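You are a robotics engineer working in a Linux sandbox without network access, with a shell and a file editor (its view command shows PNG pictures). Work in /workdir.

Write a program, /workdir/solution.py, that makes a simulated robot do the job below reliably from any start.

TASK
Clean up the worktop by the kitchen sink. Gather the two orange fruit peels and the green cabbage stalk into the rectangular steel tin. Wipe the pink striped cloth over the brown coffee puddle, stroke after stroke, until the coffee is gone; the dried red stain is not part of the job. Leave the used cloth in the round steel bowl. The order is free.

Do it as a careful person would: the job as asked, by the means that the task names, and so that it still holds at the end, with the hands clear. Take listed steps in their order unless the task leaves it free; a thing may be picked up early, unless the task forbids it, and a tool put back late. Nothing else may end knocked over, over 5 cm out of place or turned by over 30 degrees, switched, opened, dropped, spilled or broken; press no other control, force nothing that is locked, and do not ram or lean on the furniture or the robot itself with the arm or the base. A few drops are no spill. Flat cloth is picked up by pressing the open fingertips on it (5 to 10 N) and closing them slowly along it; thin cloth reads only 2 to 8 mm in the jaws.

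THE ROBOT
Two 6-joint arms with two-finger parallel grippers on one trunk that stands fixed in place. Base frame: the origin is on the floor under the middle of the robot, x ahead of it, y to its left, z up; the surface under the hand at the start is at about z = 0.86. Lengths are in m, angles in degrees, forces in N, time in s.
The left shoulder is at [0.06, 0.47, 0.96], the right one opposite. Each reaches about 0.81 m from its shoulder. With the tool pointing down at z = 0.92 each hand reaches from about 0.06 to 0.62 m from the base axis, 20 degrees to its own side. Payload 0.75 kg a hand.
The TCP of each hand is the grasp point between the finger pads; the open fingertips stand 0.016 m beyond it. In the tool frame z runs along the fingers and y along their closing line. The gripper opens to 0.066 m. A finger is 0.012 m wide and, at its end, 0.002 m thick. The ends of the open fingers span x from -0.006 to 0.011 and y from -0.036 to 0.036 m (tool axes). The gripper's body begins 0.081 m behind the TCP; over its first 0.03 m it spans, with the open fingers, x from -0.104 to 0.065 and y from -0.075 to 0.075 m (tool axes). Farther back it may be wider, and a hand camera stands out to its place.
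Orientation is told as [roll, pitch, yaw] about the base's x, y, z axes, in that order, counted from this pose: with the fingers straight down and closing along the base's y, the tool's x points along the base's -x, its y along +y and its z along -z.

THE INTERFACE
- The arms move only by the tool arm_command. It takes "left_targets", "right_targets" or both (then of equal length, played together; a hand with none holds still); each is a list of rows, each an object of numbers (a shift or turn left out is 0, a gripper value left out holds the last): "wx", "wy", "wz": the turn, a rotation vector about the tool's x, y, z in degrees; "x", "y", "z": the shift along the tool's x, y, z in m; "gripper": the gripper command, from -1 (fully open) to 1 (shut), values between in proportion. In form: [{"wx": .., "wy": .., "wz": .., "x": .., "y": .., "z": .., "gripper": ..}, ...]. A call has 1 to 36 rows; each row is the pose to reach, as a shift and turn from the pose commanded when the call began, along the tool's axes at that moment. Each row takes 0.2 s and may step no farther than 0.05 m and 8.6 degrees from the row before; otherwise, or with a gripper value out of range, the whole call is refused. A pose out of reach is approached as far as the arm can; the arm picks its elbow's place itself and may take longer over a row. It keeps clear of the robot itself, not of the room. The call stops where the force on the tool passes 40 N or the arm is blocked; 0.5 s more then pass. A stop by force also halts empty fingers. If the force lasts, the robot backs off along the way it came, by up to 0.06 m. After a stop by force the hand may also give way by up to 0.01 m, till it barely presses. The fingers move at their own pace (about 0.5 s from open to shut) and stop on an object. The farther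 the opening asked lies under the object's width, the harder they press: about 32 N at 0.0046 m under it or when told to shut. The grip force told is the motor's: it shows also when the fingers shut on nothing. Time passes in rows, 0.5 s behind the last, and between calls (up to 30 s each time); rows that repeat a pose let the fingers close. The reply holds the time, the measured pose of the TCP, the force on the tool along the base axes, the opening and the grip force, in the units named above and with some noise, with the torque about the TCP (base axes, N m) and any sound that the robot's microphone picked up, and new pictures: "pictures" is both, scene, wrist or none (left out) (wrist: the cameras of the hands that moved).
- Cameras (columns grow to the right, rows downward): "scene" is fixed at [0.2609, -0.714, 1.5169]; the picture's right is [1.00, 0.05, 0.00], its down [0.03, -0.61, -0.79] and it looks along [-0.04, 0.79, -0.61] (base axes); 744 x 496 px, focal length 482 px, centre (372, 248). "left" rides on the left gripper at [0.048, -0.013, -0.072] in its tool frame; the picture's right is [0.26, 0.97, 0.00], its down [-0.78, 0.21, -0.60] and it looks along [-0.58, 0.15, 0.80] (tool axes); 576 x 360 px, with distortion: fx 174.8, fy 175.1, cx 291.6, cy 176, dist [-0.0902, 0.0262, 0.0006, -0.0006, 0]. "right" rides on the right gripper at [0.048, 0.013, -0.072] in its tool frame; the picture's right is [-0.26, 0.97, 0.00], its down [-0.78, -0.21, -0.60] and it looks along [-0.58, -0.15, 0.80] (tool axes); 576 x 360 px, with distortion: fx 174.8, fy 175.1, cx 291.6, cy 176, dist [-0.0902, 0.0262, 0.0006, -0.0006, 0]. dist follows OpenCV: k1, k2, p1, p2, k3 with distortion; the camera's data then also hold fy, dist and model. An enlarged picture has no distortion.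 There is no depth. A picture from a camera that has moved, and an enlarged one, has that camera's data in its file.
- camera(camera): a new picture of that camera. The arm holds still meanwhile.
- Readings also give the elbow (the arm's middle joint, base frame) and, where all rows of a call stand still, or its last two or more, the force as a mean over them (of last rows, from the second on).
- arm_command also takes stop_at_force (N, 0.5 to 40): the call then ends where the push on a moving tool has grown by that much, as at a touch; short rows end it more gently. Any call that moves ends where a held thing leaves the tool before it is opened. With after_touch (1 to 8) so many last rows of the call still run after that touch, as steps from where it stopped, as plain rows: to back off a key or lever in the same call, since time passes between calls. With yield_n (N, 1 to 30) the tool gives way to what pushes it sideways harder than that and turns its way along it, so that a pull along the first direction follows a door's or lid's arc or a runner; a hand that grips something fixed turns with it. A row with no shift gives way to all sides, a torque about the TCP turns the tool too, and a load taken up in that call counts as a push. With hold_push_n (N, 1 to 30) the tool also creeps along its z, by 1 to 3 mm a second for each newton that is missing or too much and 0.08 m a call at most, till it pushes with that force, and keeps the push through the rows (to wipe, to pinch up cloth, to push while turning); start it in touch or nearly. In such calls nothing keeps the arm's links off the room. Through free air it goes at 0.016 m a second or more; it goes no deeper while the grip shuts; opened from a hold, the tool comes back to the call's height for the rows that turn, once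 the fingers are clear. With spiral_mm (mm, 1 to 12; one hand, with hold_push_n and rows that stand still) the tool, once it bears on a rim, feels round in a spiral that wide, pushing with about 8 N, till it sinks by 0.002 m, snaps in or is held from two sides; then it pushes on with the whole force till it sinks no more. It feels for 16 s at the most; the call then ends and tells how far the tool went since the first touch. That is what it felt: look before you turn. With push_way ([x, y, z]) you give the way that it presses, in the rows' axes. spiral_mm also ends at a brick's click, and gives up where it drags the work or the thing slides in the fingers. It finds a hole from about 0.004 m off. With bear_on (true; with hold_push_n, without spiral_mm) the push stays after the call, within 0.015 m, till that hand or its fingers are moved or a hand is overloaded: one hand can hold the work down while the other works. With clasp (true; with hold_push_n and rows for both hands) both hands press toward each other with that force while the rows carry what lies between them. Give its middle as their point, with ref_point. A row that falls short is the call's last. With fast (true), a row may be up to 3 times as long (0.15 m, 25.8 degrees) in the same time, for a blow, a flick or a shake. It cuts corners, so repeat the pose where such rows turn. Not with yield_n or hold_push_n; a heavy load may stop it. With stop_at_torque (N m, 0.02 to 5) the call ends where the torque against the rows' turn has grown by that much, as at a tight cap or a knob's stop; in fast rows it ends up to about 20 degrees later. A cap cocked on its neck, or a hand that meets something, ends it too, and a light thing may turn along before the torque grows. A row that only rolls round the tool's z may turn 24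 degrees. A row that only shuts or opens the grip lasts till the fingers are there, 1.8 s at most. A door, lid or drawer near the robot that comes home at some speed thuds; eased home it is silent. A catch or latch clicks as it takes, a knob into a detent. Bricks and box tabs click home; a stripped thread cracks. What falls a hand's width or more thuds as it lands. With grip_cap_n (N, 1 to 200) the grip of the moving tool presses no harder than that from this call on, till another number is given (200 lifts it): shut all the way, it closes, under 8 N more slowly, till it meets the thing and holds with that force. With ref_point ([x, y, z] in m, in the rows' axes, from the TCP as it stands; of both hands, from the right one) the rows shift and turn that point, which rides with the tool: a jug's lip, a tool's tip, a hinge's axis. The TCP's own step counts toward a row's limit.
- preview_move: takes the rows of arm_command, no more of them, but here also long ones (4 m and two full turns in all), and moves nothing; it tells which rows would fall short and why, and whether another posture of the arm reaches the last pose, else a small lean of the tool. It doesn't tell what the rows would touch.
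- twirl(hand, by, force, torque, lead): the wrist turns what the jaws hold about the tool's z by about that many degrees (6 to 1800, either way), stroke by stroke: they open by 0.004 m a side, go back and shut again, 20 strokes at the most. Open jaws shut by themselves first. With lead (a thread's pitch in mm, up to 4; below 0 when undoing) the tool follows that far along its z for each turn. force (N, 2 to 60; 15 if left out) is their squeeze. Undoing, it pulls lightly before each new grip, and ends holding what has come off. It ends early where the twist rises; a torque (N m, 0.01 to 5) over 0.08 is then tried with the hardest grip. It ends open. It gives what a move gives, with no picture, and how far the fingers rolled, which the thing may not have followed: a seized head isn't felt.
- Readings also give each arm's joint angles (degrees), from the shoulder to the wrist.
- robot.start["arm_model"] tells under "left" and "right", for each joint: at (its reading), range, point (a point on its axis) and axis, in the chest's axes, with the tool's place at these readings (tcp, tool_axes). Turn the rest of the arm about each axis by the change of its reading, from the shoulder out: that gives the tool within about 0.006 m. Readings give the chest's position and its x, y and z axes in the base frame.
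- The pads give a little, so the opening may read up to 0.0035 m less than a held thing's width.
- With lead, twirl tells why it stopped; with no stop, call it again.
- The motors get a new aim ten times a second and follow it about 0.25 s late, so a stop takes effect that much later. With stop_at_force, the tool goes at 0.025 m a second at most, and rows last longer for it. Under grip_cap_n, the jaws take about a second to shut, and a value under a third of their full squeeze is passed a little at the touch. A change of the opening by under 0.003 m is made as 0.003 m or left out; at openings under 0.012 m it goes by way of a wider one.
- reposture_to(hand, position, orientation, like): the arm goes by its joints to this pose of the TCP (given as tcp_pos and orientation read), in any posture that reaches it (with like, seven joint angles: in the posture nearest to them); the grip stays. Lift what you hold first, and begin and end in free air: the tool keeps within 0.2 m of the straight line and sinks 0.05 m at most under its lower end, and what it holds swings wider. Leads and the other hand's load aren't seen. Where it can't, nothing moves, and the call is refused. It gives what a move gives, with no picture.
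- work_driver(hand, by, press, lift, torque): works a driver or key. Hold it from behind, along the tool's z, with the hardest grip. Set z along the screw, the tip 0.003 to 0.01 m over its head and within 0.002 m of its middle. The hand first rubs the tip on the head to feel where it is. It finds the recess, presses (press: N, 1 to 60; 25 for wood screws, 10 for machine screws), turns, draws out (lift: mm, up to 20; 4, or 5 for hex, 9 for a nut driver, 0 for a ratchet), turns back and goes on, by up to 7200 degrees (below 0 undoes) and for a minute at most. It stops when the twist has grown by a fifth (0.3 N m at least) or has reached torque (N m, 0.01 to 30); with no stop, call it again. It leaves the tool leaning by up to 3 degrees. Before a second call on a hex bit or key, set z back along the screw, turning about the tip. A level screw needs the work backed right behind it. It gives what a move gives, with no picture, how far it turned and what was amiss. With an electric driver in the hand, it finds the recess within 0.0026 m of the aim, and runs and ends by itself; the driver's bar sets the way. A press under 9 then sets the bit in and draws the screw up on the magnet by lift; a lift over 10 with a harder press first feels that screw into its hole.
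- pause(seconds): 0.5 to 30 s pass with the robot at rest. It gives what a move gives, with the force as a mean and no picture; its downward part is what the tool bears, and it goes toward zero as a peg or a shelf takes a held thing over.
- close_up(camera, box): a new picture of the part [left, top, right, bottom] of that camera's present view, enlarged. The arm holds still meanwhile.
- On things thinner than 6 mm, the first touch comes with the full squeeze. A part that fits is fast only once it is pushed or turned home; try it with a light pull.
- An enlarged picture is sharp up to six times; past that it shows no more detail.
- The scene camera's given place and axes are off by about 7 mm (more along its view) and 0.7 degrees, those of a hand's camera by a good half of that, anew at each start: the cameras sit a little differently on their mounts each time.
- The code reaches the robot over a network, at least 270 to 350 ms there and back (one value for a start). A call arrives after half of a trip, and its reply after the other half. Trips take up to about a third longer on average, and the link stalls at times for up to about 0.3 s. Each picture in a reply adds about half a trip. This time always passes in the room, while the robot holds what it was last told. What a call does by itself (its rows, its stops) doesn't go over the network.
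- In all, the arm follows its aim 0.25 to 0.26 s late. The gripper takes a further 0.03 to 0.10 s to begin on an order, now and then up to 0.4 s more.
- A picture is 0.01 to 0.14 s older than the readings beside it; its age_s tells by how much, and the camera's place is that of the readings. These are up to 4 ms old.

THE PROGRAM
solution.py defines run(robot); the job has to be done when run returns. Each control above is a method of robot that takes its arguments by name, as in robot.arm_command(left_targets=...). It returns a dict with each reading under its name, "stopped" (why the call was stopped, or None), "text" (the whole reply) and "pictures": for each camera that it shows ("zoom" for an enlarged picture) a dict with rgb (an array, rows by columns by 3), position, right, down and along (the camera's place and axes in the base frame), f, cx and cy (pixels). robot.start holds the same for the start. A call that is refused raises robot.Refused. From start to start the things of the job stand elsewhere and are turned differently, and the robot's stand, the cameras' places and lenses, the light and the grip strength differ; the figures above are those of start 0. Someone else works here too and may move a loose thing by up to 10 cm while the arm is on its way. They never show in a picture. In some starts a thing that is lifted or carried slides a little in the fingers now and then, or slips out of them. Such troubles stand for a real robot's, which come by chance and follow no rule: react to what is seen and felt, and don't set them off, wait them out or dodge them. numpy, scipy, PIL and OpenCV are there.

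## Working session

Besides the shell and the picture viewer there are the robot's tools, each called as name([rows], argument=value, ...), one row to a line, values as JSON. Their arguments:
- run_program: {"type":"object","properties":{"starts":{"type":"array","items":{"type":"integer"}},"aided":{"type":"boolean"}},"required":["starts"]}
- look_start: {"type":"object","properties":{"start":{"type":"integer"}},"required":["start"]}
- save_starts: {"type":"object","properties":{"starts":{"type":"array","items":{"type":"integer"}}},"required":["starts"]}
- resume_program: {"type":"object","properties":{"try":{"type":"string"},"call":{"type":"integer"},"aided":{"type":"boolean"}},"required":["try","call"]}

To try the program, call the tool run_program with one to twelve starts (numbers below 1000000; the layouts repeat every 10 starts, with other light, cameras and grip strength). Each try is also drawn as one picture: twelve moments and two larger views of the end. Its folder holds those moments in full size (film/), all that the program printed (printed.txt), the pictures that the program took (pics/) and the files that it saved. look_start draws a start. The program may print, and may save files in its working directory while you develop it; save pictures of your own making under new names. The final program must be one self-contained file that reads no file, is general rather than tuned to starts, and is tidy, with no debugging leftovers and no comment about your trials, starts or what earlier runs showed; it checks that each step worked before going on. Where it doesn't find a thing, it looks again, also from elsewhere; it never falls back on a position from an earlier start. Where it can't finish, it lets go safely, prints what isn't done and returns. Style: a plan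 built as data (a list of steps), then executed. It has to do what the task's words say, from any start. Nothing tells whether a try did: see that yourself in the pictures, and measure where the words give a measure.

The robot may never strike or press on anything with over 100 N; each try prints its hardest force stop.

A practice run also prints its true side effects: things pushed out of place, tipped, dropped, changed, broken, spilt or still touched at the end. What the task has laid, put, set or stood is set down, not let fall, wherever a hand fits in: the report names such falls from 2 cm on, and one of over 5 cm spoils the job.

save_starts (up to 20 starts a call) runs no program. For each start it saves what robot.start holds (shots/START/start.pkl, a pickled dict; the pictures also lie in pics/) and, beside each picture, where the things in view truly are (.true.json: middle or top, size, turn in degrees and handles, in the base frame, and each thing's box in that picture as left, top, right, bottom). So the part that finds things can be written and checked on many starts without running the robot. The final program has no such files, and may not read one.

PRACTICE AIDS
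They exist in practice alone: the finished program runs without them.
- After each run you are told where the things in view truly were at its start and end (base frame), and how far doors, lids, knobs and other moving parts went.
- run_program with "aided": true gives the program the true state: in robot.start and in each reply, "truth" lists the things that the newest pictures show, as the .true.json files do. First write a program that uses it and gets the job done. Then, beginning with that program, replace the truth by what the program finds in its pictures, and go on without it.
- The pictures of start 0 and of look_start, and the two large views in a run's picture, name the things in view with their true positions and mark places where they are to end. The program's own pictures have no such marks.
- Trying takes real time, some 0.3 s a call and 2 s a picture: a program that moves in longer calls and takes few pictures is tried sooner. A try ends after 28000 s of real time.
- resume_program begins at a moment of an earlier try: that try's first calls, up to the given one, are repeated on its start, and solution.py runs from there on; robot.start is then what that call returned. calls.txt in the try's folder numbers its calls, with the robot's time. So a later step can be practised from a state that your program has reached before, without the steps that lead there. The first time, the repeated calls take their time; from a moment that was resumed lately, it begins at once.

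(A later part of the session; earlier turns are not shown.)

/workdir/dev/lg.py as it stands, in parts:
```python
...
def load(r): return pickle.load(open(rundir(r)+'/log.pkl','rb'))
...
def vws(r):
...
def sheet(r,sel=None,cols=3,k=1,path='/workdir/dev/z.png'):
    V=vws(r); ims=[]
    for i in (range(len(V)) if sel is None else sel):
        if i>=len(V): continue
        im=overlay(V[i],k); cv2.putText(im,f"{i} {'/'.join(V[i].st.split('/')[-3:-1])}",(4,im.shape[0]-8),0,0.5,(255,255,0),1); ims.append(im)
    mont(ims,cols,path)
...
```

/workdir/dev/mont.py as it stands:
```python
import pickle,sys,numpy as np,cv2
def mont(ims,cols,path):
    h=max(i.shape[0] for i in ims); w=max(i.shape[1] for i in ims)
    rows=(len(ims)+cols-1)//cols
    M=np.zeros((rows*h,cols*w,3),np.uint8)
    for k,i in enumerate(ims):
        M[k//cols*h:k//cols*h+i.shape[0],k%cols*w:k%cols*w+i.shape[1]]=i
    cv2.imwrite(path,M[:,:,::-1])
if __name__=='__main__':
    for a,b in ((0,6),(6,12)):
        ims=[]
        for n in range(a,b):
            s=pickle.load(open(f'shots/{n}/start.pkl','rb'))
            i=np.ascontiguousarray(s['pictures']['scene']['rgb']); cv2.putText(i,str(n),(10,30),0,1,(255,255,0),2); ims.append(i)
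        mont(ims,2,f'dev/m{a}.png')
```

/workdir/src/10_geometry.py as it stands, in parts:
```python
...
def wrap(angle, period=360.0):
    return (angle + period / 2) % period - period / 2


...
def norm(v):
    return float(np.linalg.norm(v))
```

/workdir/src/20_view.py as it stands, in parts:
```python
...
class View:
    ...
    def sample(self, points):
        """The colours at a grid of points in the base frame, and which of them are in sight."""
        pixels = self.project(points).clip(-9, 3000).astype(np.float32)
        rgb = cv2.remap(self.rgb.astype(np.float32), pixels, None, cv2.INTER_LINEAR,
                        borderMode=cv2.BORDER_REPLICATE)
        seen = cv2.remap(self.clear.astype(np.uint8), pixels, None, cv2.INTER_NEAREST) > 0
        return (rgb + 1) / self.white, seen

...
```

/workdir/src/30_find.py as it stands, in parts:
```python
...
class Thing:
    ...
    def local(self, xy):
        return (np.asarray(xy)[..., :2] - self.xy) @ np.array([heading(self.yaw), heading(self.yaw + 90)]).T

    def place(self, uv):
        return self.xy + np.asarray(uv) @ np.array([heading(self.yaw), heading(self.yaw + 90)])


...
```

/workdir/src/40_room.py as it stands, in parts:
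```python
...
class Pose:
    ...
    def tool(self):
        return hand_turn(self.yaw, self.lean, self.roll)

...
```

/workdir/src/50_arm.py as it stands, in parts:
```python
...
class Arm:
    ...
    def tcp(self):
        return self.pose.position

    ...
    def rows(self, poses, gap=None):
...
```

```bash
cd /workdir && python dev/lg.py 015_start59 96 180; python dev/lg.py 015_start55 78 115
```

```text
97 PIC27 scraps_in_sight/look_from TRUE p(361,358,871)-36.0 T(375,377,890)145.0 s(387,386,871)-59.0 p(356,359,885)135.0 C(353,-153,861) B(340,20,880)-90.0
       find_door None
       find_tin (377,375)55° s0.71
       find_bowl (407,348)3° s0.29
       find_scraps 
100 PIC28 search/look_from 
       find_patch [('array', (894, 2), array([ 0.34945638, -0.32499623])), np.float64(0.0)]
102 PIC29 search/look_from 
       find_patch [('array', (5790, 2), array([ 0.3566266 , -0.15711899])), np.float64(0.0)]
       best_aim (357,-157,878) -90,0,0 c0.0 t0.0
104 r wipe/pinch_cloth (357,-156,913) (1,-2,-88) F (3,3,7) g66.0/0 
105 PIC30 wipe/pinch_cloth 
       find_patch [('array', (5290, 2), array([ 0.35137807, -0.15378711])), np.float64(0.38521400778210113)]
106 r pinch_cloth/sink (356,-156,877) (1,-2,-88) F (4,4,4) g66.0/0 row 12 (right hand): force
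107 r pinch_cloth/sink (357,-156,877) (1,-1,-88) F (0,0,0) g66.0/0 row 3 (right hand): force
108 r wipe/pinch_cloth (360,-154,876) (2,0,-88) F (3,2,12) g0.0/25 
109 r attempt/withdraw (356,-159,959) (0,-3,-88) F (-1,-1,-9) g0.0/25 
113 PIC31 search/look_from TRUE p(361,358,871)-36.0 T(375,377,890)145.0 s(387,386,871)-59.0 p(356,359,885)135.0 C(384,-154,861) B(340,20,880)-90.0
       find_patch [('array', (5942, 2), array([ 0.38876574, -0.15844977])), np.float64(0.14245014245014243)]
115 PIC32 search/look_from 
       find_patch [('array', (5633, 2), array([ 0.38480667, -0.16037995])), np.float64(0.1716738197424893)]
117 PIC33 search/look_from 
       find_patch [('array', (5965, 2), array([ 0.39029371, -0.15800209])), np.float64(0.17595307917888559)]
119 PIC34 search/look_from 
       find_patch [('array', (5215, 2), array([ 0.37947421, -0.15307445])), np.float64(0.4470046082949308)]
121 PIC35 search/look_from 
       find_patch [('array', (5968, 2), array([ 0.39073592, -0.15916185])), np.float64(0.17725258493353024)]
       best_aim (359,-158,878) -90,0,0 c240.0 t0.0
123 r wipe/pinch_cloth (359,-158,930) (2,0,-88) F (2,3,7) g66.0/0 
124 PIC36 wipe/pinch_cloth 
       find_patch [('array', (5201, 2), array([ 0.37837839, -0.15362921])), np.float64(0.33692722371967654)]
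125 r pinch_cloth/sink (358,-160,878) (1,-2,-88) F (-7,-8,-1) g66.0/0 row 16 (right hand): force
126 r pinch_cloth/sink (357,-161,877) (1,-2,-87) F (-7,-8,-2) g66.0/0 row 4 (right hand): force
127 r wipe/pinch_cloth (360,-157,877) (1,-1,-87) F (-6,-6,10) g8.3/6 
       best_aim (349,-227,878) -90,0,0 c0.0 t0.0
       best_aim (349,-425,878) -90,0,0 c0.0 t0.0
       best_aim (349,-227,878) -90,0,0 c0.0 t0.0
       best_aim (326,-227,878) -90,0,0 c0.0 t0.0
       best_aim (326,-425,878) -90,0,0 c0.0 t0.0
       best_aim (326,-227,878) -90,0,0 c0.0 t0.0
       best_aim (362,-227,878) -90,0,0 c80.0 t13.8
       best_aim (372,-425,878) -90,0,0 c0.0 t0.0
       best_aim (362,-227,878) -90,0,0 c80.0 t13.8
128 r stroke/follow (350,-235,877) (2,-1,-88) F (-8,-12,11) g2.0/25 
129 r stroke/follow (326,-228,877) (2,-1,-88) F (-7,-13,11) g2.0/25 
130 r stroke/follow (362,-228,877) (2,-2,-88) F (-8,-13,10) g2.0/25 
131 r stroke/follow (348,-228,877) (2,-2,-88) F (-8,-12,11) g2.0/24 
132 r stroke/follow (325,-228,877) (2,-1,-88) F (-8,-14,12) g2.0/25 
133 r stroke/follow (362,-228,877) (2,-2,-88) F (-9,-13,10) g2.0/24 
136 PIC37 coffee_left/look_aside TRUE p(361,358,871)-36.0 T(375,377,890)145.0 s(387,386,871)-59.0 p(356,359,885)135.0 C(321,-154,996) B(340,20,880)-90.0
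       coffee_film []
138 PIC38 lower_into_bowl/look_aside TRUE p(361,358,871)-36.0 T(375,377,890)145.0 s(387,386,871)-59.0 p(356,359,885)135.0 C(321,-141,1009) B(340,20,880)-90.0
       find_bowl (341,16)-6° s0.43
       best_aim (341,16,878) -90,0,0 c0.0 t0.0
140 PIC39 lay_cloth/lower_into_bowl TRUE p(361,358,871)-36.0 T(375,377,890)145.0 s(387,386,871)-59.0 p(356,359,885)135.0 C(341,-4,976) B(340,20,880)-90.0
       find_bowl (339,14)6° s0.41
       best_aim (339,14,878) -90,0,0 c0.0 t0.0
141 r lay_cloth/lower_into_bowl (337,13,989) (1,-2,-89) F (-7,-14,-2) g2.0/24 
142 PIC40 lay_cloth/lower_into_bowl TRUE p(361,358,871)-36.0 T(375,377,890)145.0 s(387,386,871)-59.0 p(356,359,885)135.0 C(341,22,926) B(340,20,880)-90.0
       find_bowl (334,17)1° s0.42
143 r lower_into_bowl/sink (338,15,980) (1,-2,-89) F (-8,-13,-6) g2.0/24 row 3 (right hand): force
144 r lower_into_bowl/sink (338,15,974) (1,-3,-89) F (-6,-12,-7) g2.0/25 row 3 (right hand): force
145 r lower_into_bowl/sink (338,15,966) (0,-3,-89) F (-1,-4,-4) g2.0/24 row 2 (right hand): force
146 r lower_into_bowl/sink (337,15,951) (0,-4,-89) F (17,32,5) g2.0/24 row 2 (right hand): force
147 r attempt/withdraw (336,14,974) (0,-3,-89) F (-6,-9,-1) g2.0/24 
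149 PIC41 lower_into_bowl/look_aside TRUE p(361,358,871)-36.0 T(375,377,890)145.0 s(387,386,871)-59.0 p(356,359,885)135.0 C(318,-138,986) B(340,20,880)-90.0
       find_bowl (341,16)-3° s0.42
       best_aim (341,16,878) -90,0,0 c0.0 t0.0
151 PIC42 lay_cloth/lower_into_bowl TRUE p(361,358,871)-36.0 T(375,377,890)145.0 s(387,386,871)-59.0 p(356,359,885)135.0 C(342,-3,985) B(340,20,880)-90.0
       find_bowl (339,16)1° s0.40
       best_aim (339,16,878) -90,0,0 c0.0 t0.0
152 r lay_cloth/lower_into_bowl (336,14,982) (1,-2,-89) F (-5,-10,-1) g2.0/25 
153 PIC43 lay_cloth/lower_into_bowl TRUE p(361,358,871)-36.0 T(375,377,890)145.0 s(387,386,871)-59.0 p(356,359,885)135.0 C(340,25,923) B(340,20,880)-90.0
       find_bowl (334,15)5° s0.44
154 r lower_into_bowl/sink (337,18,952) (0,-4,-89) F (13,23,3) g2.0/25 row 4 (right hand): force
155 r lower_into_bowl/sink (336,17,943) (0,-4,-89) F (5,9,3) g2.0/24 row 4 (right hand): force
156 r lower_into_bowl/sink (336,16,920) (0,-4,-89) F (4,8,-3) g2.0/25 row 4 (right hand): force
157 r lower_into_bowl/sink (336,16,917) (0,-4,-89) F (-13,-22,-7) g2.0/24 row 2 (right hand): force
158 r attempt/withdraw (336,16,962) (0,-4,-89) F (-8,-11,-1) g2.0/25 
162 PIC44 lower_into_bowl/look_aside TRUE p(361,358,871)-36.0 T(375,377,890)145.0 s(387,386,871)-59.0 p(356,359,885)135.0 C(318,-144,993) B(340,20,880)-90.0
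       find_bowl (341,16)-5° s0.42
       best_aim (341,16,878) -90,0,0 c0.0 t0.0
164 PIC45 lay_cloth/lower_into_bowl TRUE p(361,358,871)-36.0 T(375,377,890)145.0 s(387,386,871)-59.0 p(356,359,885)135.0 C(338,-6,991) B(340,20,880)-90.0
       find_bowl (339,15)0° s0.38
       best_aim (339,15,878) -90,0,0 c0.0 t0.0
165 r lay_cloth/lower_into_bowl (337,13,988) (1,-2,-90) F (-6,-13,-2) g2.0/25 
166 PIC46 lay_cloth/lower_into_bowl TRUE p(361,358,871)-36.0 T(375,377,890)145.0 s(387,386,871)-59.0 p(356,359,885)135.0 C(340,24,927) B(340,20,880)-90.0
       find_bowl (334,16)8° s0.46
167 r lower_into_bowl/sink (338,15,967) (0,-3,-90) F (-5,-8,-8) g2.0/24 row 3 (right hand): force
168 r lower_into_bowl/sink (338,16,951) (0,-4,-89) F (17,29,4) g2.0/25 row 2 (right hand): force
169 r lower_into_bowl/sink (336,16,891) (2,-1,-89) F (17,28,2) g2.0/24 
170 r lower_into_bowl/set_gap (336,17,891) (2,-1,-89) F (15,26,1) g39.9/0 
171 r lay_cloth/lower_into_bowl (334,14,1017) (3,1,-89) F (-6,-11,-1) g39.9/0 
173 PIC47 cloth_is_in_bowl/look_from TRUE p(361,358,871)-36.0 T(375,377,890)145.0 s(387,386,871)-59.0 p(356,359,885)135.0 C(364,24,876) B(340,20,880)-90.0
       find_bowl (341,15)-9° s0.49
       lies_in_bowl True
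78 PIC21 gather_scrap/deposit TRUE p(229,183,871)-88.0 T(270,185,890)-91.0 s(296,185,871)-90.0 p(259,98,978)-97.0^1 C(303,-203,861) B(290,-30,880)-90.0
       best_aim (267,177,899) -92,0,0 c306.7 t0.0
80 PIC22 deposit/follow_tin TRUE p(229,183,871)-88.0 T(270,185,890)-91.0 s(296,185,871)-90.0 p(269,180,1026)-93.0^2 C(303,-203,861) B(290,-30,880)-90.0
       find_tin (269,179)-1° s0.51
81 l gather_scrap/deposit (268,180,971) (1,-2,-88) F (0,-2,8) g29.1/5 
82 PIC23 deposit/follow_tin TRUE p(229,183,871)-88.0 T(270,185,890)-91.0 s(296,185,871)-90.0 p(269,184,961)-92.0^2 C(303,-203,861) B(290,-30,880)-90.0
       find_tin (269,179)-2° s0.38
83 l settle/follow (270,179,958) (1,-1,-89) F (2,-2,6) g29.1/5 
84 l deposit/sink (270,179,899) (1,-1,-89) F (2,-2,7) g29.1/5 
85 l deposit/set_gap (270,179,897) (1,-1,-89) F (3,-3,6) g38.2/0 
86 l gather_scrap/deposit (269,180,979) (-1,1,-89) F (1,1,-10) g38.2/0 
88 PIC24 scraps_in_sight/look_from TRUE p(229,183,871)-88.0 T(270,185,890)-91.0 s(296,185,871)-90.0 p(269,182,878)-90.0^36 C(303,-203,861) B(290,-30,880)-90.0
       find_door [0.41 0.11]
       find_tin (268,180)178° s0.49
       find_bowl (267,-18)4° s0.23
       find_scraps 
90 PIC25 scraps_in_sight/look_from 
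       find_door [0.414 0.11 ]
       find_tin (269,178)-0° s0.52
       find_bowl (284,-3)4° s0.24
       find_scraps 
92 PIC26 scraps_in_sight/look_from 
       find_door None
       find_tin (264,179)-1° s0.57
       find_bowl (285,-34)3° s0.52
       find_scraps 
94 PIC27 scraps_in_sight/look_from 
       find_door None
       find_tin (263,658)90° s0.33
       find_bowl (264,201)4° s0.24
       find_scraps p(274,146)57° s0.87 p(229,149)56° s0.79 s(300,150)64° s0.55
       best_grasp (222,145,880) 37,-16,-5 c124.2 t3.3
97 PIC28 come_down_on/sight 
       find_scraps p(248,193)-18° s0.65 p(281,198)60° s0.84
98 l attempt/withdraw (195,134,972) (-6,-16,40) F (0,5,-7) g54.1/0 
100 PIC29 scraps_in_sight/look_from 
       find_door [0.41 0.11]
       find_tin (265,180)-2° s0.50
       find_bowl (287,-36)-4° s0.31
       find_scraps 
102 PIC30 scraps_in_sight/look_from 
       find_door [0.412 0.11 ]
       find_tin (269,178)-0° s0.57
       find_bowl (284,-1)-0° s0.22
       find_scraps 
104 PIC31 scraps_in_sight/look_from 
       find_door None
       find_tin (265,181)-0° s0.60
       find_bowl (285,-34)8° s0.56
       find_scraps 
106 PIC32 scraps_in_sight/look_from 
       find_door None
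       find_tin (262,657)91° s0.34
       find_bowl (264,201)4° s0.24
       find_scraps p(274,142)57° s0.88 p(229,149)57° s0.75 s(301,150)61° s0.54
       best_grasp (224,148,880) 29,-15,-4 c160.8 t1.5
109 PIC33 come_down_on/sight 
       find_scraps p(246,188)-26° s0.65 p(283,195)-73° s0.87
110 l attempt/withdraw (196,140,969) (-5,-16,32) F (1,2,-10) g57.5/0 
112 PIC34 scraps_in_sight/look_from 
       find_door [0.408 0.11 ]
       find_tin (268,180)178° s0.53
       find_bowl (268,-19)3° s0.24
       find_scraps 
114 PIC35 scraps_in_sight/look_from 
       find_door [0.414 0.108]
       find_tin (269,178)180° s0.57
       find_bowl (279,-14)0° s0.25
       find_scraps 
```

```bash
cd /workdir && cat dev/load.py; cat > dev/stat.py <<'E'
import sys,glob,os; sys.path.insert(0,'/workdir/dev')
from lg import *
def tr(o,name): return [t for t in o.get('truth',[]) if t['name']==name]
runs=[os.path.basename(r) for p in sys.argv[1:] for r in sorted(glob.glob(f'/workdir/runs/{p}_start*'))]
for r in runs:
    V=vws(r); rows=[]; T=None
    for i,v in enumerate(V):
        T=(tr(v.o,'steel loaf tin') or [T])[0]
        if 'follow_tin' not in v.st: continue
        f=[x for n,x in v.notes if n=='find_tin'][0]
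        held=max([t for t in v.o['truth'] if t['name'] in('fruit peel','cabbage stalk')],key=lambda t:t['centre'][2])
        fr=Thing(np.zeros(2),T['yaw']-90)
        tin_err=fr.local(f['xy']-np.array(T['centre'][:2]))*1000
        hand=fr.local((v.tcp+v.tool@[0.002,0,0.009])[:2]-np.array(held['centre'][:2]))*1000
        rows.append(f"{i}:z{v.tcp[2]*1000:.0f} s{f['score']:.2f} tin{tin_err.round().astype(int)} hand{hand.round().astype(int)} dv{tin_err[1]-hand[1]:.0f}")
    print(r,T['centre'][:2],T['yaw']); 
    for a in range(0,len(rows),2): print('    ',' | '.join(rows[a:a+2]))
E
mv dev/stat.py dev/tinstat.py; python dev/tinstat.py 014 015
```

```text
import sys,glob,pickle,time; sys.path.insert(0,'/workdir/dev')
from mont import mont
exec(''.join(open(f).read() for f in sorted(glob.glob('/workdir/src/*.py'))))
def pics(run):
    L=pickle.load(open(f'/workdir/runs/{run}/log.pkl','rb'));last={}
    hand=None
    for t,o in L:
        last={**last,**o}
        for c,p in o['pictures'].items():
            if c=='scene': continue
            if c!='zoom': hand=c
            yield t,c,hand,p,last
def raw(p,o,h,D=np.eye(3)):
    v=View(p,np.array(o[h+'_tcp_pos']),turn('xyz',o[h+'_orientation'])@FINGERS_DOWN,o[h+'_finger_gap']); return v.as_from(v.tcp,D@v.tool)
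def views(n):
    """corrected views of the survey set"""
    import os
    f=f'/workdir/dev/cache{n}.pkl'
    P=list(pics(f'006_start{n}'))
    if not os.path.exists(f):
        W={'left':[],'right':[]}
        for t,c,h,p,o in P:
            if c=='zoom': continue
            v=raw(p,o,h); v.balance(TOP,(0.25,-0.4),(0.42,0.4))
            q=o[h+'_joint angles'][0]*(1 if h=='left' else -1)
            W[h].append(turn('z',q)@squaring_turn(v,np.radians(2.5)))
        print(n,*[np.degrees(w).round(1) for w in W['left']])
        pickle.dump(W,open(f,'wb'))
    W=pickle.load(open(f,'rb'));V=[]
    for t,c,h,p,o in P:
        q=o[h+'_joint angles'][0]*(1 if h=='left' else -1)
        v=raw(p,o,h,Rotation.from_rotvec(turn('z',-q)@np.median(W[h],0)).as_matrix()); v.balance(TOP,(0.25,-0.4),(0.42,0.4)); v.hand=h; v.kind=c
        V.append(v)
    T={}
    for t in P[0][4]['truth']: T.setdefault(t['name'],[]).append(t)
    return V,T
def u8(m,k=170): return np.ascontiguousarray((m.rgb*k*np.where(m.seen,1,0.5)[...,None]+np.where(m.seen,0,1)[...,None]*[0,0,60]).clip(0,255).astype(np.uint8))
def poly(im,m,pts,col=(255,0,0)): cv2.polylines(im,[(m.to_cells(pts)[:,::-1]*8).round().astype(np.int32)],True,col,1,cv2.LINE_AA,3)
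def rect(c,a,l,w):
    u=heading(a);v=heading(a+90); return np.array([c[:2]+u*l/2*s+v*w/2*t for s,t in((1,1),(1,-1),(-1,-1),(-1,1))])
np.set_printoptions(suppress=True,linewidth=200)
014_start42 [0.341, 0.222] -86.0
     7:z1038 s0.63 tin[6 7] hand[ 4 -1] dv8 | 8:z973 s0.35 tin[5 6] hand[ 4 -1] dv7
     13:z1030 s0.53 tin[3 6] hand[4 1] dv5 | 14:z965 s0.41 tin[5 7] hand[4 1] dv6
     22:z1034 s0.60 tin[7 6] hand[6 6] dv-0 | 23:z978 s0.45 tin[4 6] hand[5 3] dv3
014_start43 [0.398, 0.211] -34.0
     7:z1030 s0.49 tin[3 5] hand[ 2 -2] dv7 | 8:z963 s0.46 tin[5 3] hand[ 3 -2] dv4
     13:z1034 s0.42 tin[5 3] hand[ 4 -2] dv5 | 14:z972 s0.42 tin[5 1] hand[ 3 -1] dv2
     22:z1019 s0.55 tin[5 3] hand[4 1] dv1 | 23:z968 s0.45 tin[5 3] hand[3 2] dv2
014_start44 [0.35, 0.286] 119.0
     7:z1036 s0.45 tin[0 4] hand[0 9] dv-5 | 8:z970 s0.37 tin[-1  4] hand[-1 11] dv-7
     13:z1032 s0.53 tin[0 3] hand[ 0 13] dv-10 | 14:z972 s0.41 tin[-1  6] hand[-1 15] dv-9
     22:z1028 s0.46 tin[-2  7] hand[0 0] dv7 | 23:z975 s0.43 tin[-1  6] hand[-1  0] dv5
014_start48 [0.304, 0.197] 77.0
     7:z1021 s0.45 tin[-2  1] hand[0 1] dv1 | 8:z965 s0.36 tin[-3 -1] hand[0 2] dv-2
     13:z1029 s0.52 tin[-3  1] hand[-1 -4] dv5 | 14:z966 s0.34 tin[ 1 -1] hand[-1 -3] dv3
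     22:z1034 s0.40 tin[-1  0] hand[1 1] dv-1 | 23:z971 s0.36 tin[-1 -2] hand[1 1] dv-3
015_start50 [0.37, 0.272] 45.0
     10:z1031 s0.59 tin[-7  6] hand[-2  6] dv-1 | 11:z971 s0.40 tin[-7  7] hand[-1  7] dv-0
     16:z1031 s0.54 tin[-8  4] hand[ 0 11] dv-6 | 17:z969 s0.42 tin[-7  6] hand[-1 11] dv-5
     25:z1029 s0.52 tin[-5  2] hand[ 2 13] dv-11 | 26:z970 s0.42 tin[-4  7] hand[ 2 13] dv-6
015_start51 [0.392, 0.256] -26.0
     7:z1035 s0.40 tin[  2 -10] hand[ 2 -2] dv-8 | 8:z972 s0.28 tin[ 8 -8] hand[ 0 -2] dv-5
     13:z1029 s0.40 tin[  3 -11] hand[0 0] dv-11 | 14:z972 s0.35 tin[ 12 -10] hand[1 0] dv-11
     21:z1031 s0.55 tin[ 3 -6] hand[ 0 10] dv-16 | 22:z973 s0.46 tin[  4 -10] hand[ 1 11] dv-20
015_start55 [0.27, 0.185] -91.0
     7:z1038 s0.53 tin[2 2] hand[ 3 -1] dv3 | 8:z972 s0.34 tin[2 3] hand[ 3 -2] dv5
     13:z1030 s0.52 tin[2 3] hand[ 3 -1] dv4 | 14:z974 s0.40 tin[2 3] hand[ 3 -1] dv4
     22:z1037 s0.51 tin[1 6] hand[1 4] dv2 | 23:z972 s0.38 tin[0 6] hand[1 4] dv2
015_start56 [0.348, 0.246] 41.0
     7:z1038 s0.44 tin[ 1 -2] hand[ 1 -9] dv7 | 8:z973 s0.43 tin[ 0 -2] hand[  1 -10] dv8
     13:z1034 s0.62 tin[ 0 -1] hand[0 3] dv-4 | 14:z971 s0.44 tin[-1  0] hand[0 1] dv-1
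     22:z1037 s0.58 tin[ 0 -2] hand[2 0] dv-2 | 23:z974 s0.45 tin[0 2] hand[1 0] dv2
015_start57 [0.308, 0.278] 27.0
     7:z1030 s0.53 tin[ 2 -3] hand[ 1 -2] dv-1 | 8:z969 s0.42 tin[ 0 -2] hand[ 1 -3] dv0
     13:z1033 s0.51 tin[ 2 -4] hand[0 0] dv-4 | 14:z968 s0.41 tin[ 1 -3] hand[0 1] dv-4
     22:z1036 s0.48 tin[ 2 -2] hand[2 3] dv-5 | 23:z971 s0.41 tin[ 2 -1] hand[1 4] dv-5
015_start59 [0.375, 0.377] 145.0
     7:z1034 s0.61 tin[ 3 -3] hand[-1  3] dv-6 | 8:z967 s0.48 tin[ 2 -2] hand[0 3] dv-5
     13:z1035 s0.51 tin[ 3 -3] hand[ 0 -2] dv-1 | 14:z966 s0.43 tin[ 2 -1] hand[ 1 -3] dv1
     22:z1031 s0.47 tin[ 1 -4] hand[-2  5] dv-8 | 23:z965 s0.51 tin[ 1 -2] hand[-1  4] dv-7
```

```bash
cd /workdir && python - <<'E'
import sys,glob,os; sys.path.insert(0,'dev')
from lg import *
def tr(o,name): return [t for t in o.get('truth',[]) if t['name']==name]
res={'find_tin':[], 'find_bowl':[]}
for r in sorted(glob.glob('runs/01[345]_start*')):
    r=os.path.basename(r); L=load(r); T={}
    for v in vws(r):
        for n,k in (('steel loaf tin','find_tin'),('scrap bowl','find_bowl')):
            T[k]=(tr(v.o,n) or [T.get(k)])[0]
        if 'follow_tin' in v.st: continue
        for n,x in v.notes:
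            if n in res and T[n]: res[n].append((norm(x['xy']-np.array(T[n]['centre'][:2]))*1000,x['score'],(T[n]['centre'][1]-v.eye[1])*1000,v.d['side'][0],r[-2:]))
for n in res:
    print(n)
    for side in 'lr':
      for lo,hi in ((-600,-300),(-300,-200),(-200,-100),(-100,0),(0,100),(100,200),(200,300),(300,500)):
        s=[x for x in res[n] if lo<=x[2]<hi and x[3]==side]
        if not s: continue
        good=[x for x in s if x[0]<22]; bad=[x for x in s if x[0]>=22]
        print(' ',side,lo,hi,'good',len(good), (np.percentile([x[1] for x in good],[0,10,50]).round(2), np.percentile([x[0] for x in good],[50,100]).round()) if good else '', 'bad',len(bad), sorted([(round(x[1],2),round(x[0])) for x in bad])[-4:])
print(load('015_start51')[0][3]['arm_model']['left'])
E
```

```text
find_tin
  l -300 -200 good 0  bad 3 [(np.float64(0.3), 473), (np.float64(0.33), 473), (np.float64(0.34), 472)]
  l -200 -100 good 1 (array([0.37, 0.37, 0.37]), array([6., 6.])) bad 0 []
  l -100 0 good 8 (array([0.4 , 0.41, 0.57]), array([6., 9.])) bad 0 []
  l 0 100 good 37 (array([0.44, 0.47, 0.51]), array([ 7., 14.])) bad 0 []
  l 100 200 good 66 (array([0.39, 0.42, 0.54]), array([ 5., 12.])) bad 3 [(np.float64(0.23), 288), (np.float64(0.24), 283), (np.float64(0.26), 285)]
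  l 200 300 good 13 (array([0.38, 0.42, 0.51]), array([ 8., 19.])) bad 3 [(np.float64(0.28), 350), (np.float64(0.29), 51), (np.float64(0.29), 354)]
  l 300 500 good 0  bad 2 [(np.float64(0.23), 57), (np.float64(0.26), 357)]
find_bowl
  l -600 -300 good 0  bad 8 [(np.float64(0.24), 231), (np.float64(0.24), 232), (np.float64(0.24), 232), (np.float64(0.29), 335)]
  l -300 -200 good 13 (array([0.25, 0.3 , 0.32]), array([ 4., 20.])) bad 10 [(np.float64(0.24), 38), (np.float64(0.25), 27), (np.float64(0.25), 28), (np.float64(0.26), 29)]
  l -200 -100 good 63 (array([0.24, 0.28, 0.32]), array([ 6., 18.])) bad 19 [(np.float64(0.26), 32), (np.float64(0.27), 28), (np.float64(0.27), 29), (np.float64(0.28), 28)]
  l -100 0 good 23 (array([0.33, 0.37, 0.49]), array([ 5., 17.])) bad 0 []
  r -100 0 good 22 (array([0.31, 0.37, 0.42]), array([ 5., 15.])) bad 1 [(np.float64(0.27), 25)]
  r 0 100 good 1 (array([0.31, 0.31, 0.31]), array([19., 19.])) bad 0 []
  r 100 200 good 9 (array([0.42, 0.42, 0.43]), array([4., 7.])) bad 0 []
{'at': [60.69, 20.87, 0.0, 52.36, 0.05, 107.47, 60.59], 'range': [[-175.0, 175.0], [-104.0, 70.0], [0.0, 0.0], [2.0, 178.0], [-175.0, 175.0], [-105.0, 126.0], [-175.0, 175.0]], 'point': [[0.06, 0.47, -0.048], [0.06, 0.47, 0.0], [0.06, 0.47, 0.0], [0.1396, 0.3283, 0.2591], [0.2333, 0.1613, 0.3168], [0.2802, 0.0778, 0.3456], [0.2795, 0.0789, 0.2409]], 'axis': [[0.0, 0.0, -1.0], [0.8719, 0.4896, 0.0], [0.0, 0.0, 0.0], [0.8719, 0.4896, 0.0], [-0.4688, 0.8349, -0.2884], [0.8721, 0.4894, -0.0008], [0.0067, -0.0103, 0.9999]], 'slides': [False, False, False, False, False, False, False], 'tcp': [0.279, 0.0799, 0.1459], 'tool_axes': [[-1.0, 0.001, 0.0059], [0.0011, 0.9999, 0.0103], [-0.0059, 0.0103, -0.9999]]}
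```

```bash
cd /workdir && cat > dev/depstat.py <<'E'
import sys,glob,os; sys.path.insert(0,'/workdir/dev')
from lg import *
def tr(o,name): return [t for t in o.get('truth',[]) if t['name']==name]
runs=[os.path.basename(r) for p in sys.argv[1:] for r in sorted(glob.glob(f'/workdir/runs/{p}_start*'))]
allv=[]
for r in runs:
    L=[e for e in load(r) if e[0] not in('note','start')]; T=None; out=[]; pic=-1
    for k,(n,st,kw,o) in enumerate(L):
        if n=='camera':
            pic+=1; T=(tr(o,'steel loaf tin') or [T])[0]
            if 'follow_tin' in st: held=max([t for t in o['truth'] if t['name'] in('fruit peel','cabbage stalk')],key=lambda t:t['centre'][2]); p0=np.array(o['left_tcp_pos']); lastpic=pic; lost=''
        elif 'deposit/sink' in st and 'left the tool' in (o['stopped'] or ''): lost='LOST'
        elif 'deposit/set_gap' in st:
            p=np.array(held['centre'])+np.array(o['left_tcp_pos'])-p0
            fr=Thing(np.array(T['centre'][:2]),T['yaw']-90); uv=fr.local(p)*1000
            out.append(f"pic{lastpic} u{uv[0]:.0f} v{uv[1]:.0f} z{p[2]*1000:.0f} yaw{wrap(held['yaw']-T['yaw'],180):.0f} {lost}"); allv.append(uv[1])
    print(r,' | '.join(out))
print(np.std(allv),np.abs(allv).max())
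E
python dev/depstat.py 014 015; python - <<'E'
import sys; sys.path.insert(0,'/workdir/dev')
import lg
lg.sheet('015_start51',[7,8,13,14,21,22],2,2)
E
```

```text
Traceback (most recent call last):
  File "/workdir/dev/depstat.py", line 11, in <module>
    if 'follow_tin' in st: held=max([t for t in o['truth'] if t['name'] in('fruit peel','cabbage stalk')],key=lambda t:t['centre'][2]); p0=np.array(o['left_tcp_pos']); lastpic=pic; lost=''
                                                                                                                                                    ~^^^^^^^^^^^^^^^^
KeyError: 'left_tcp_pos'
```

View /workdir/dev/z.png

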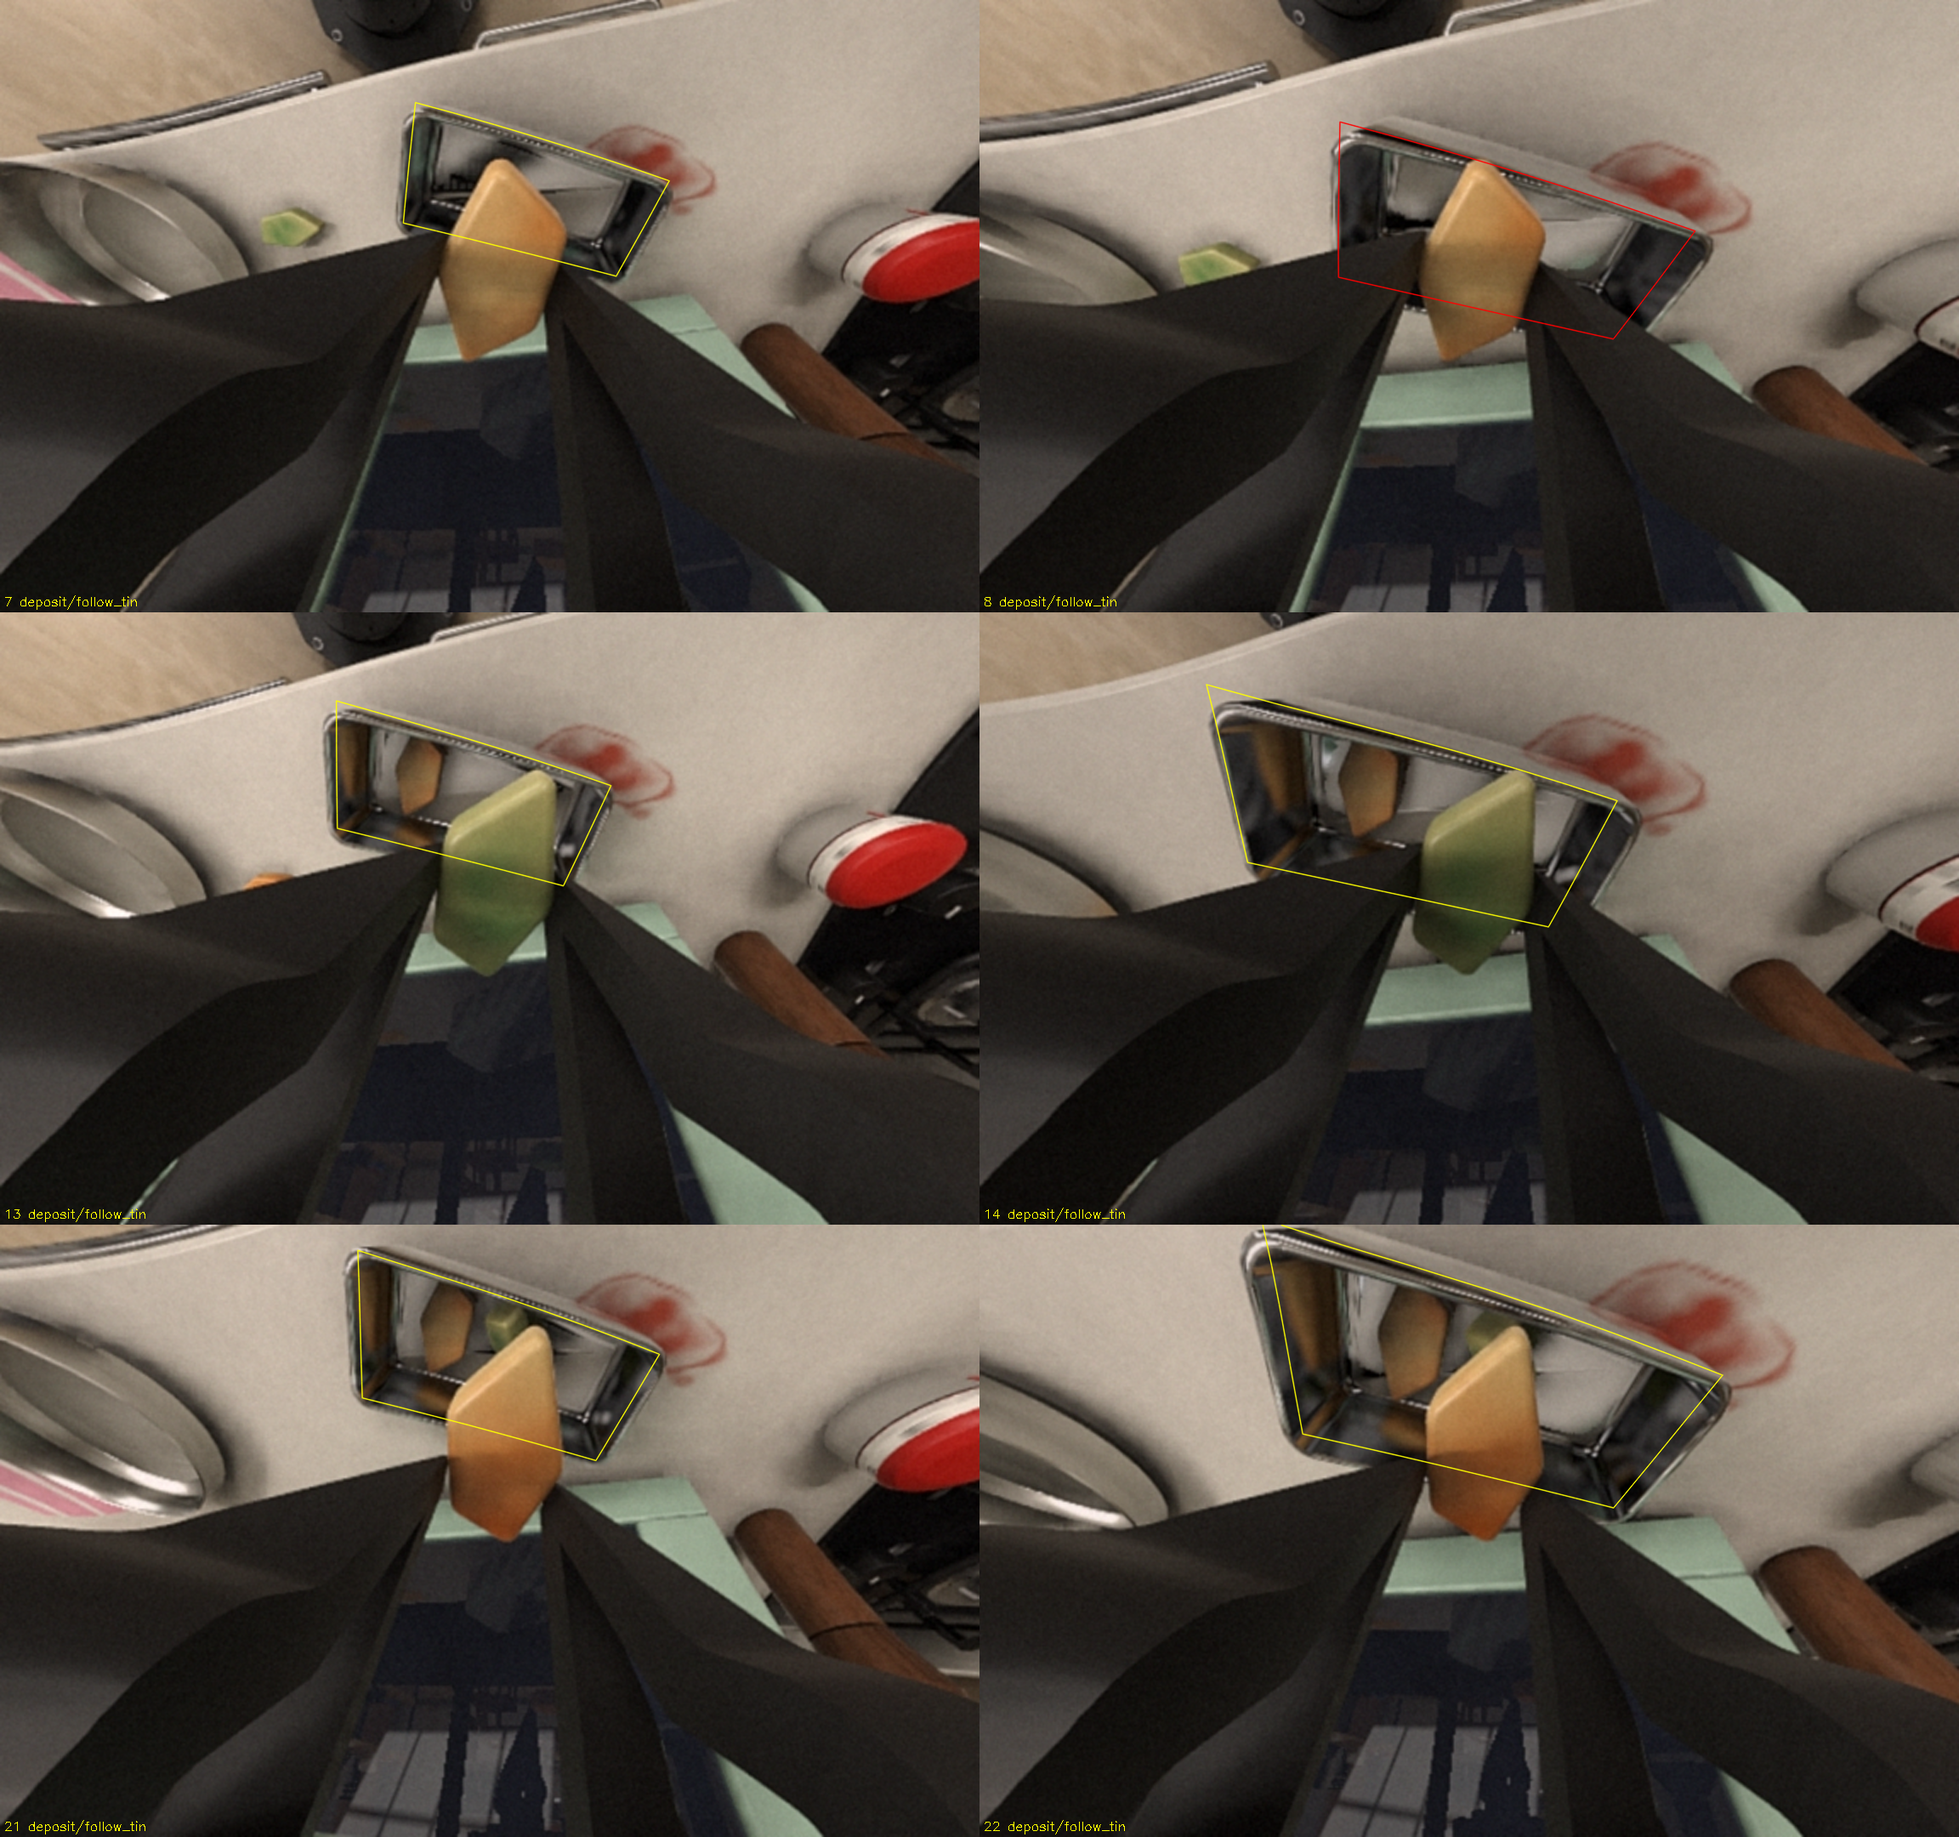

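```bash
cd /workdir && python - <<'E'
s=open('dev/depstat.py').read()
s=s.replace("p0=np.array(o['left_tcp_pos'])","p0=np.array(L[k-1][3]['left_tcp_pos'])")
open('dev/depstat.py','w').write(s)
E
python dev/depstat.py 014 015; python - <<'E'
import sys; sys.path.insert(0,'/workdir/dev')
from lg import *
ims=[]
for r,sel in (('015_start51',(3,13,14,15)),('015_start57',(3,13,14,15)),('015_start59',(3,13,14,15)),('014_start42',(3,13,14,15))):
    V=vws(r)
    for i in sel:
        v=V[i]; f=[x for n,x in v.notes if n=='find_tin'][0]
        t=Thing(f['xy'],f['yaw'])
        u,w=np.meshgrid(np.arange(-0.11,0.11,0.0005),np.arange(-0.07,0.07,0.0005))
        rgb,seen=v.sample(np.dstack([t.place(np.dstack([u,w])),np.full(u.shape,0.92)]))
        im=np.ascontiguousarray((rgb*190).clip(0,255).astype(np.uint8))
        for a in (-1,1):
            for b in (-1,1): cv2.drawMarker(im,(int(220+a*160),int(140+b*75)),(255,0,0),cv2.MARKER_CROSS,14,1)
        e=t.local(v.eye)
        cv2.putText(im,f"{r[-2:]} {i} eye {e[0]*1000:.0f},{e[1]*1000:.0f},{(v.eye[2]-.92)*1000:.0f}",(4,14),0,0.5,(255,255,0),1)
        ims.append(im)
mont(ims,4,'dev/z.png')
E
```

```text
014_start42 pic8 u40 v4 z874 yaw3  | pic14 u-29 v5 z873 yaw1  | pic23 u4 v5 z881 yaw-3 
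014_start43 pic8 u32 v-1 z872 yaw1  | pic14 u23 v1 z884 yaw1  | pic23 u-15 v1 z882 yaw0 
014_start44 pic8 u-41 v-5 z873 yaw-3  | pic14 u31 v-6 z876 yaw6  | pic23 u-0 v2 z889 yaw-5 
014_start48 pic8 u-32 v-2 z873 yaw6  | pic14 u22 v2 z873 yaw-5  | pic23 u-0 v-0 z888 yaw-4 
015_start50 pic11 u-45 v2 z875 yaw-3  | pic17 u-10 v-2 z872 yaw4  | pic26 u-4 v0 z886 yaw5 
015_start51 pic8 u32 v-12 z872 yaw1  | pic14 u-2 v-15 z873 yaw-4 LOST | pic22 u4 v-9 z886 yaw6 LOST
015_start55 pic8 u39 v3 z875 yaw3  | pic14 u-26 v0 z874 yaw1  | pic23 u-1 v2 z887 yaw-1 
015_start56 pic8 u-32 v6 z872 yaw-2  | pic14 u39 v4 z875 yaw1  | pic23 u4 v4 z884 yaw2 
015_start57 pic8 u-29 v0 z874 yaw-5  | pic14 u31 v-1 z874 yaw-4  | pic23 u-1 v-5 z885 yaw1 
015_start59 pic8 u-22 v-2 z886 yaw4  | pic14 u-29 v1 z900 yaw-1  | pic23 u6 v-5 z903 yaw-2 
4.936086478695694 14.975578641639174
```

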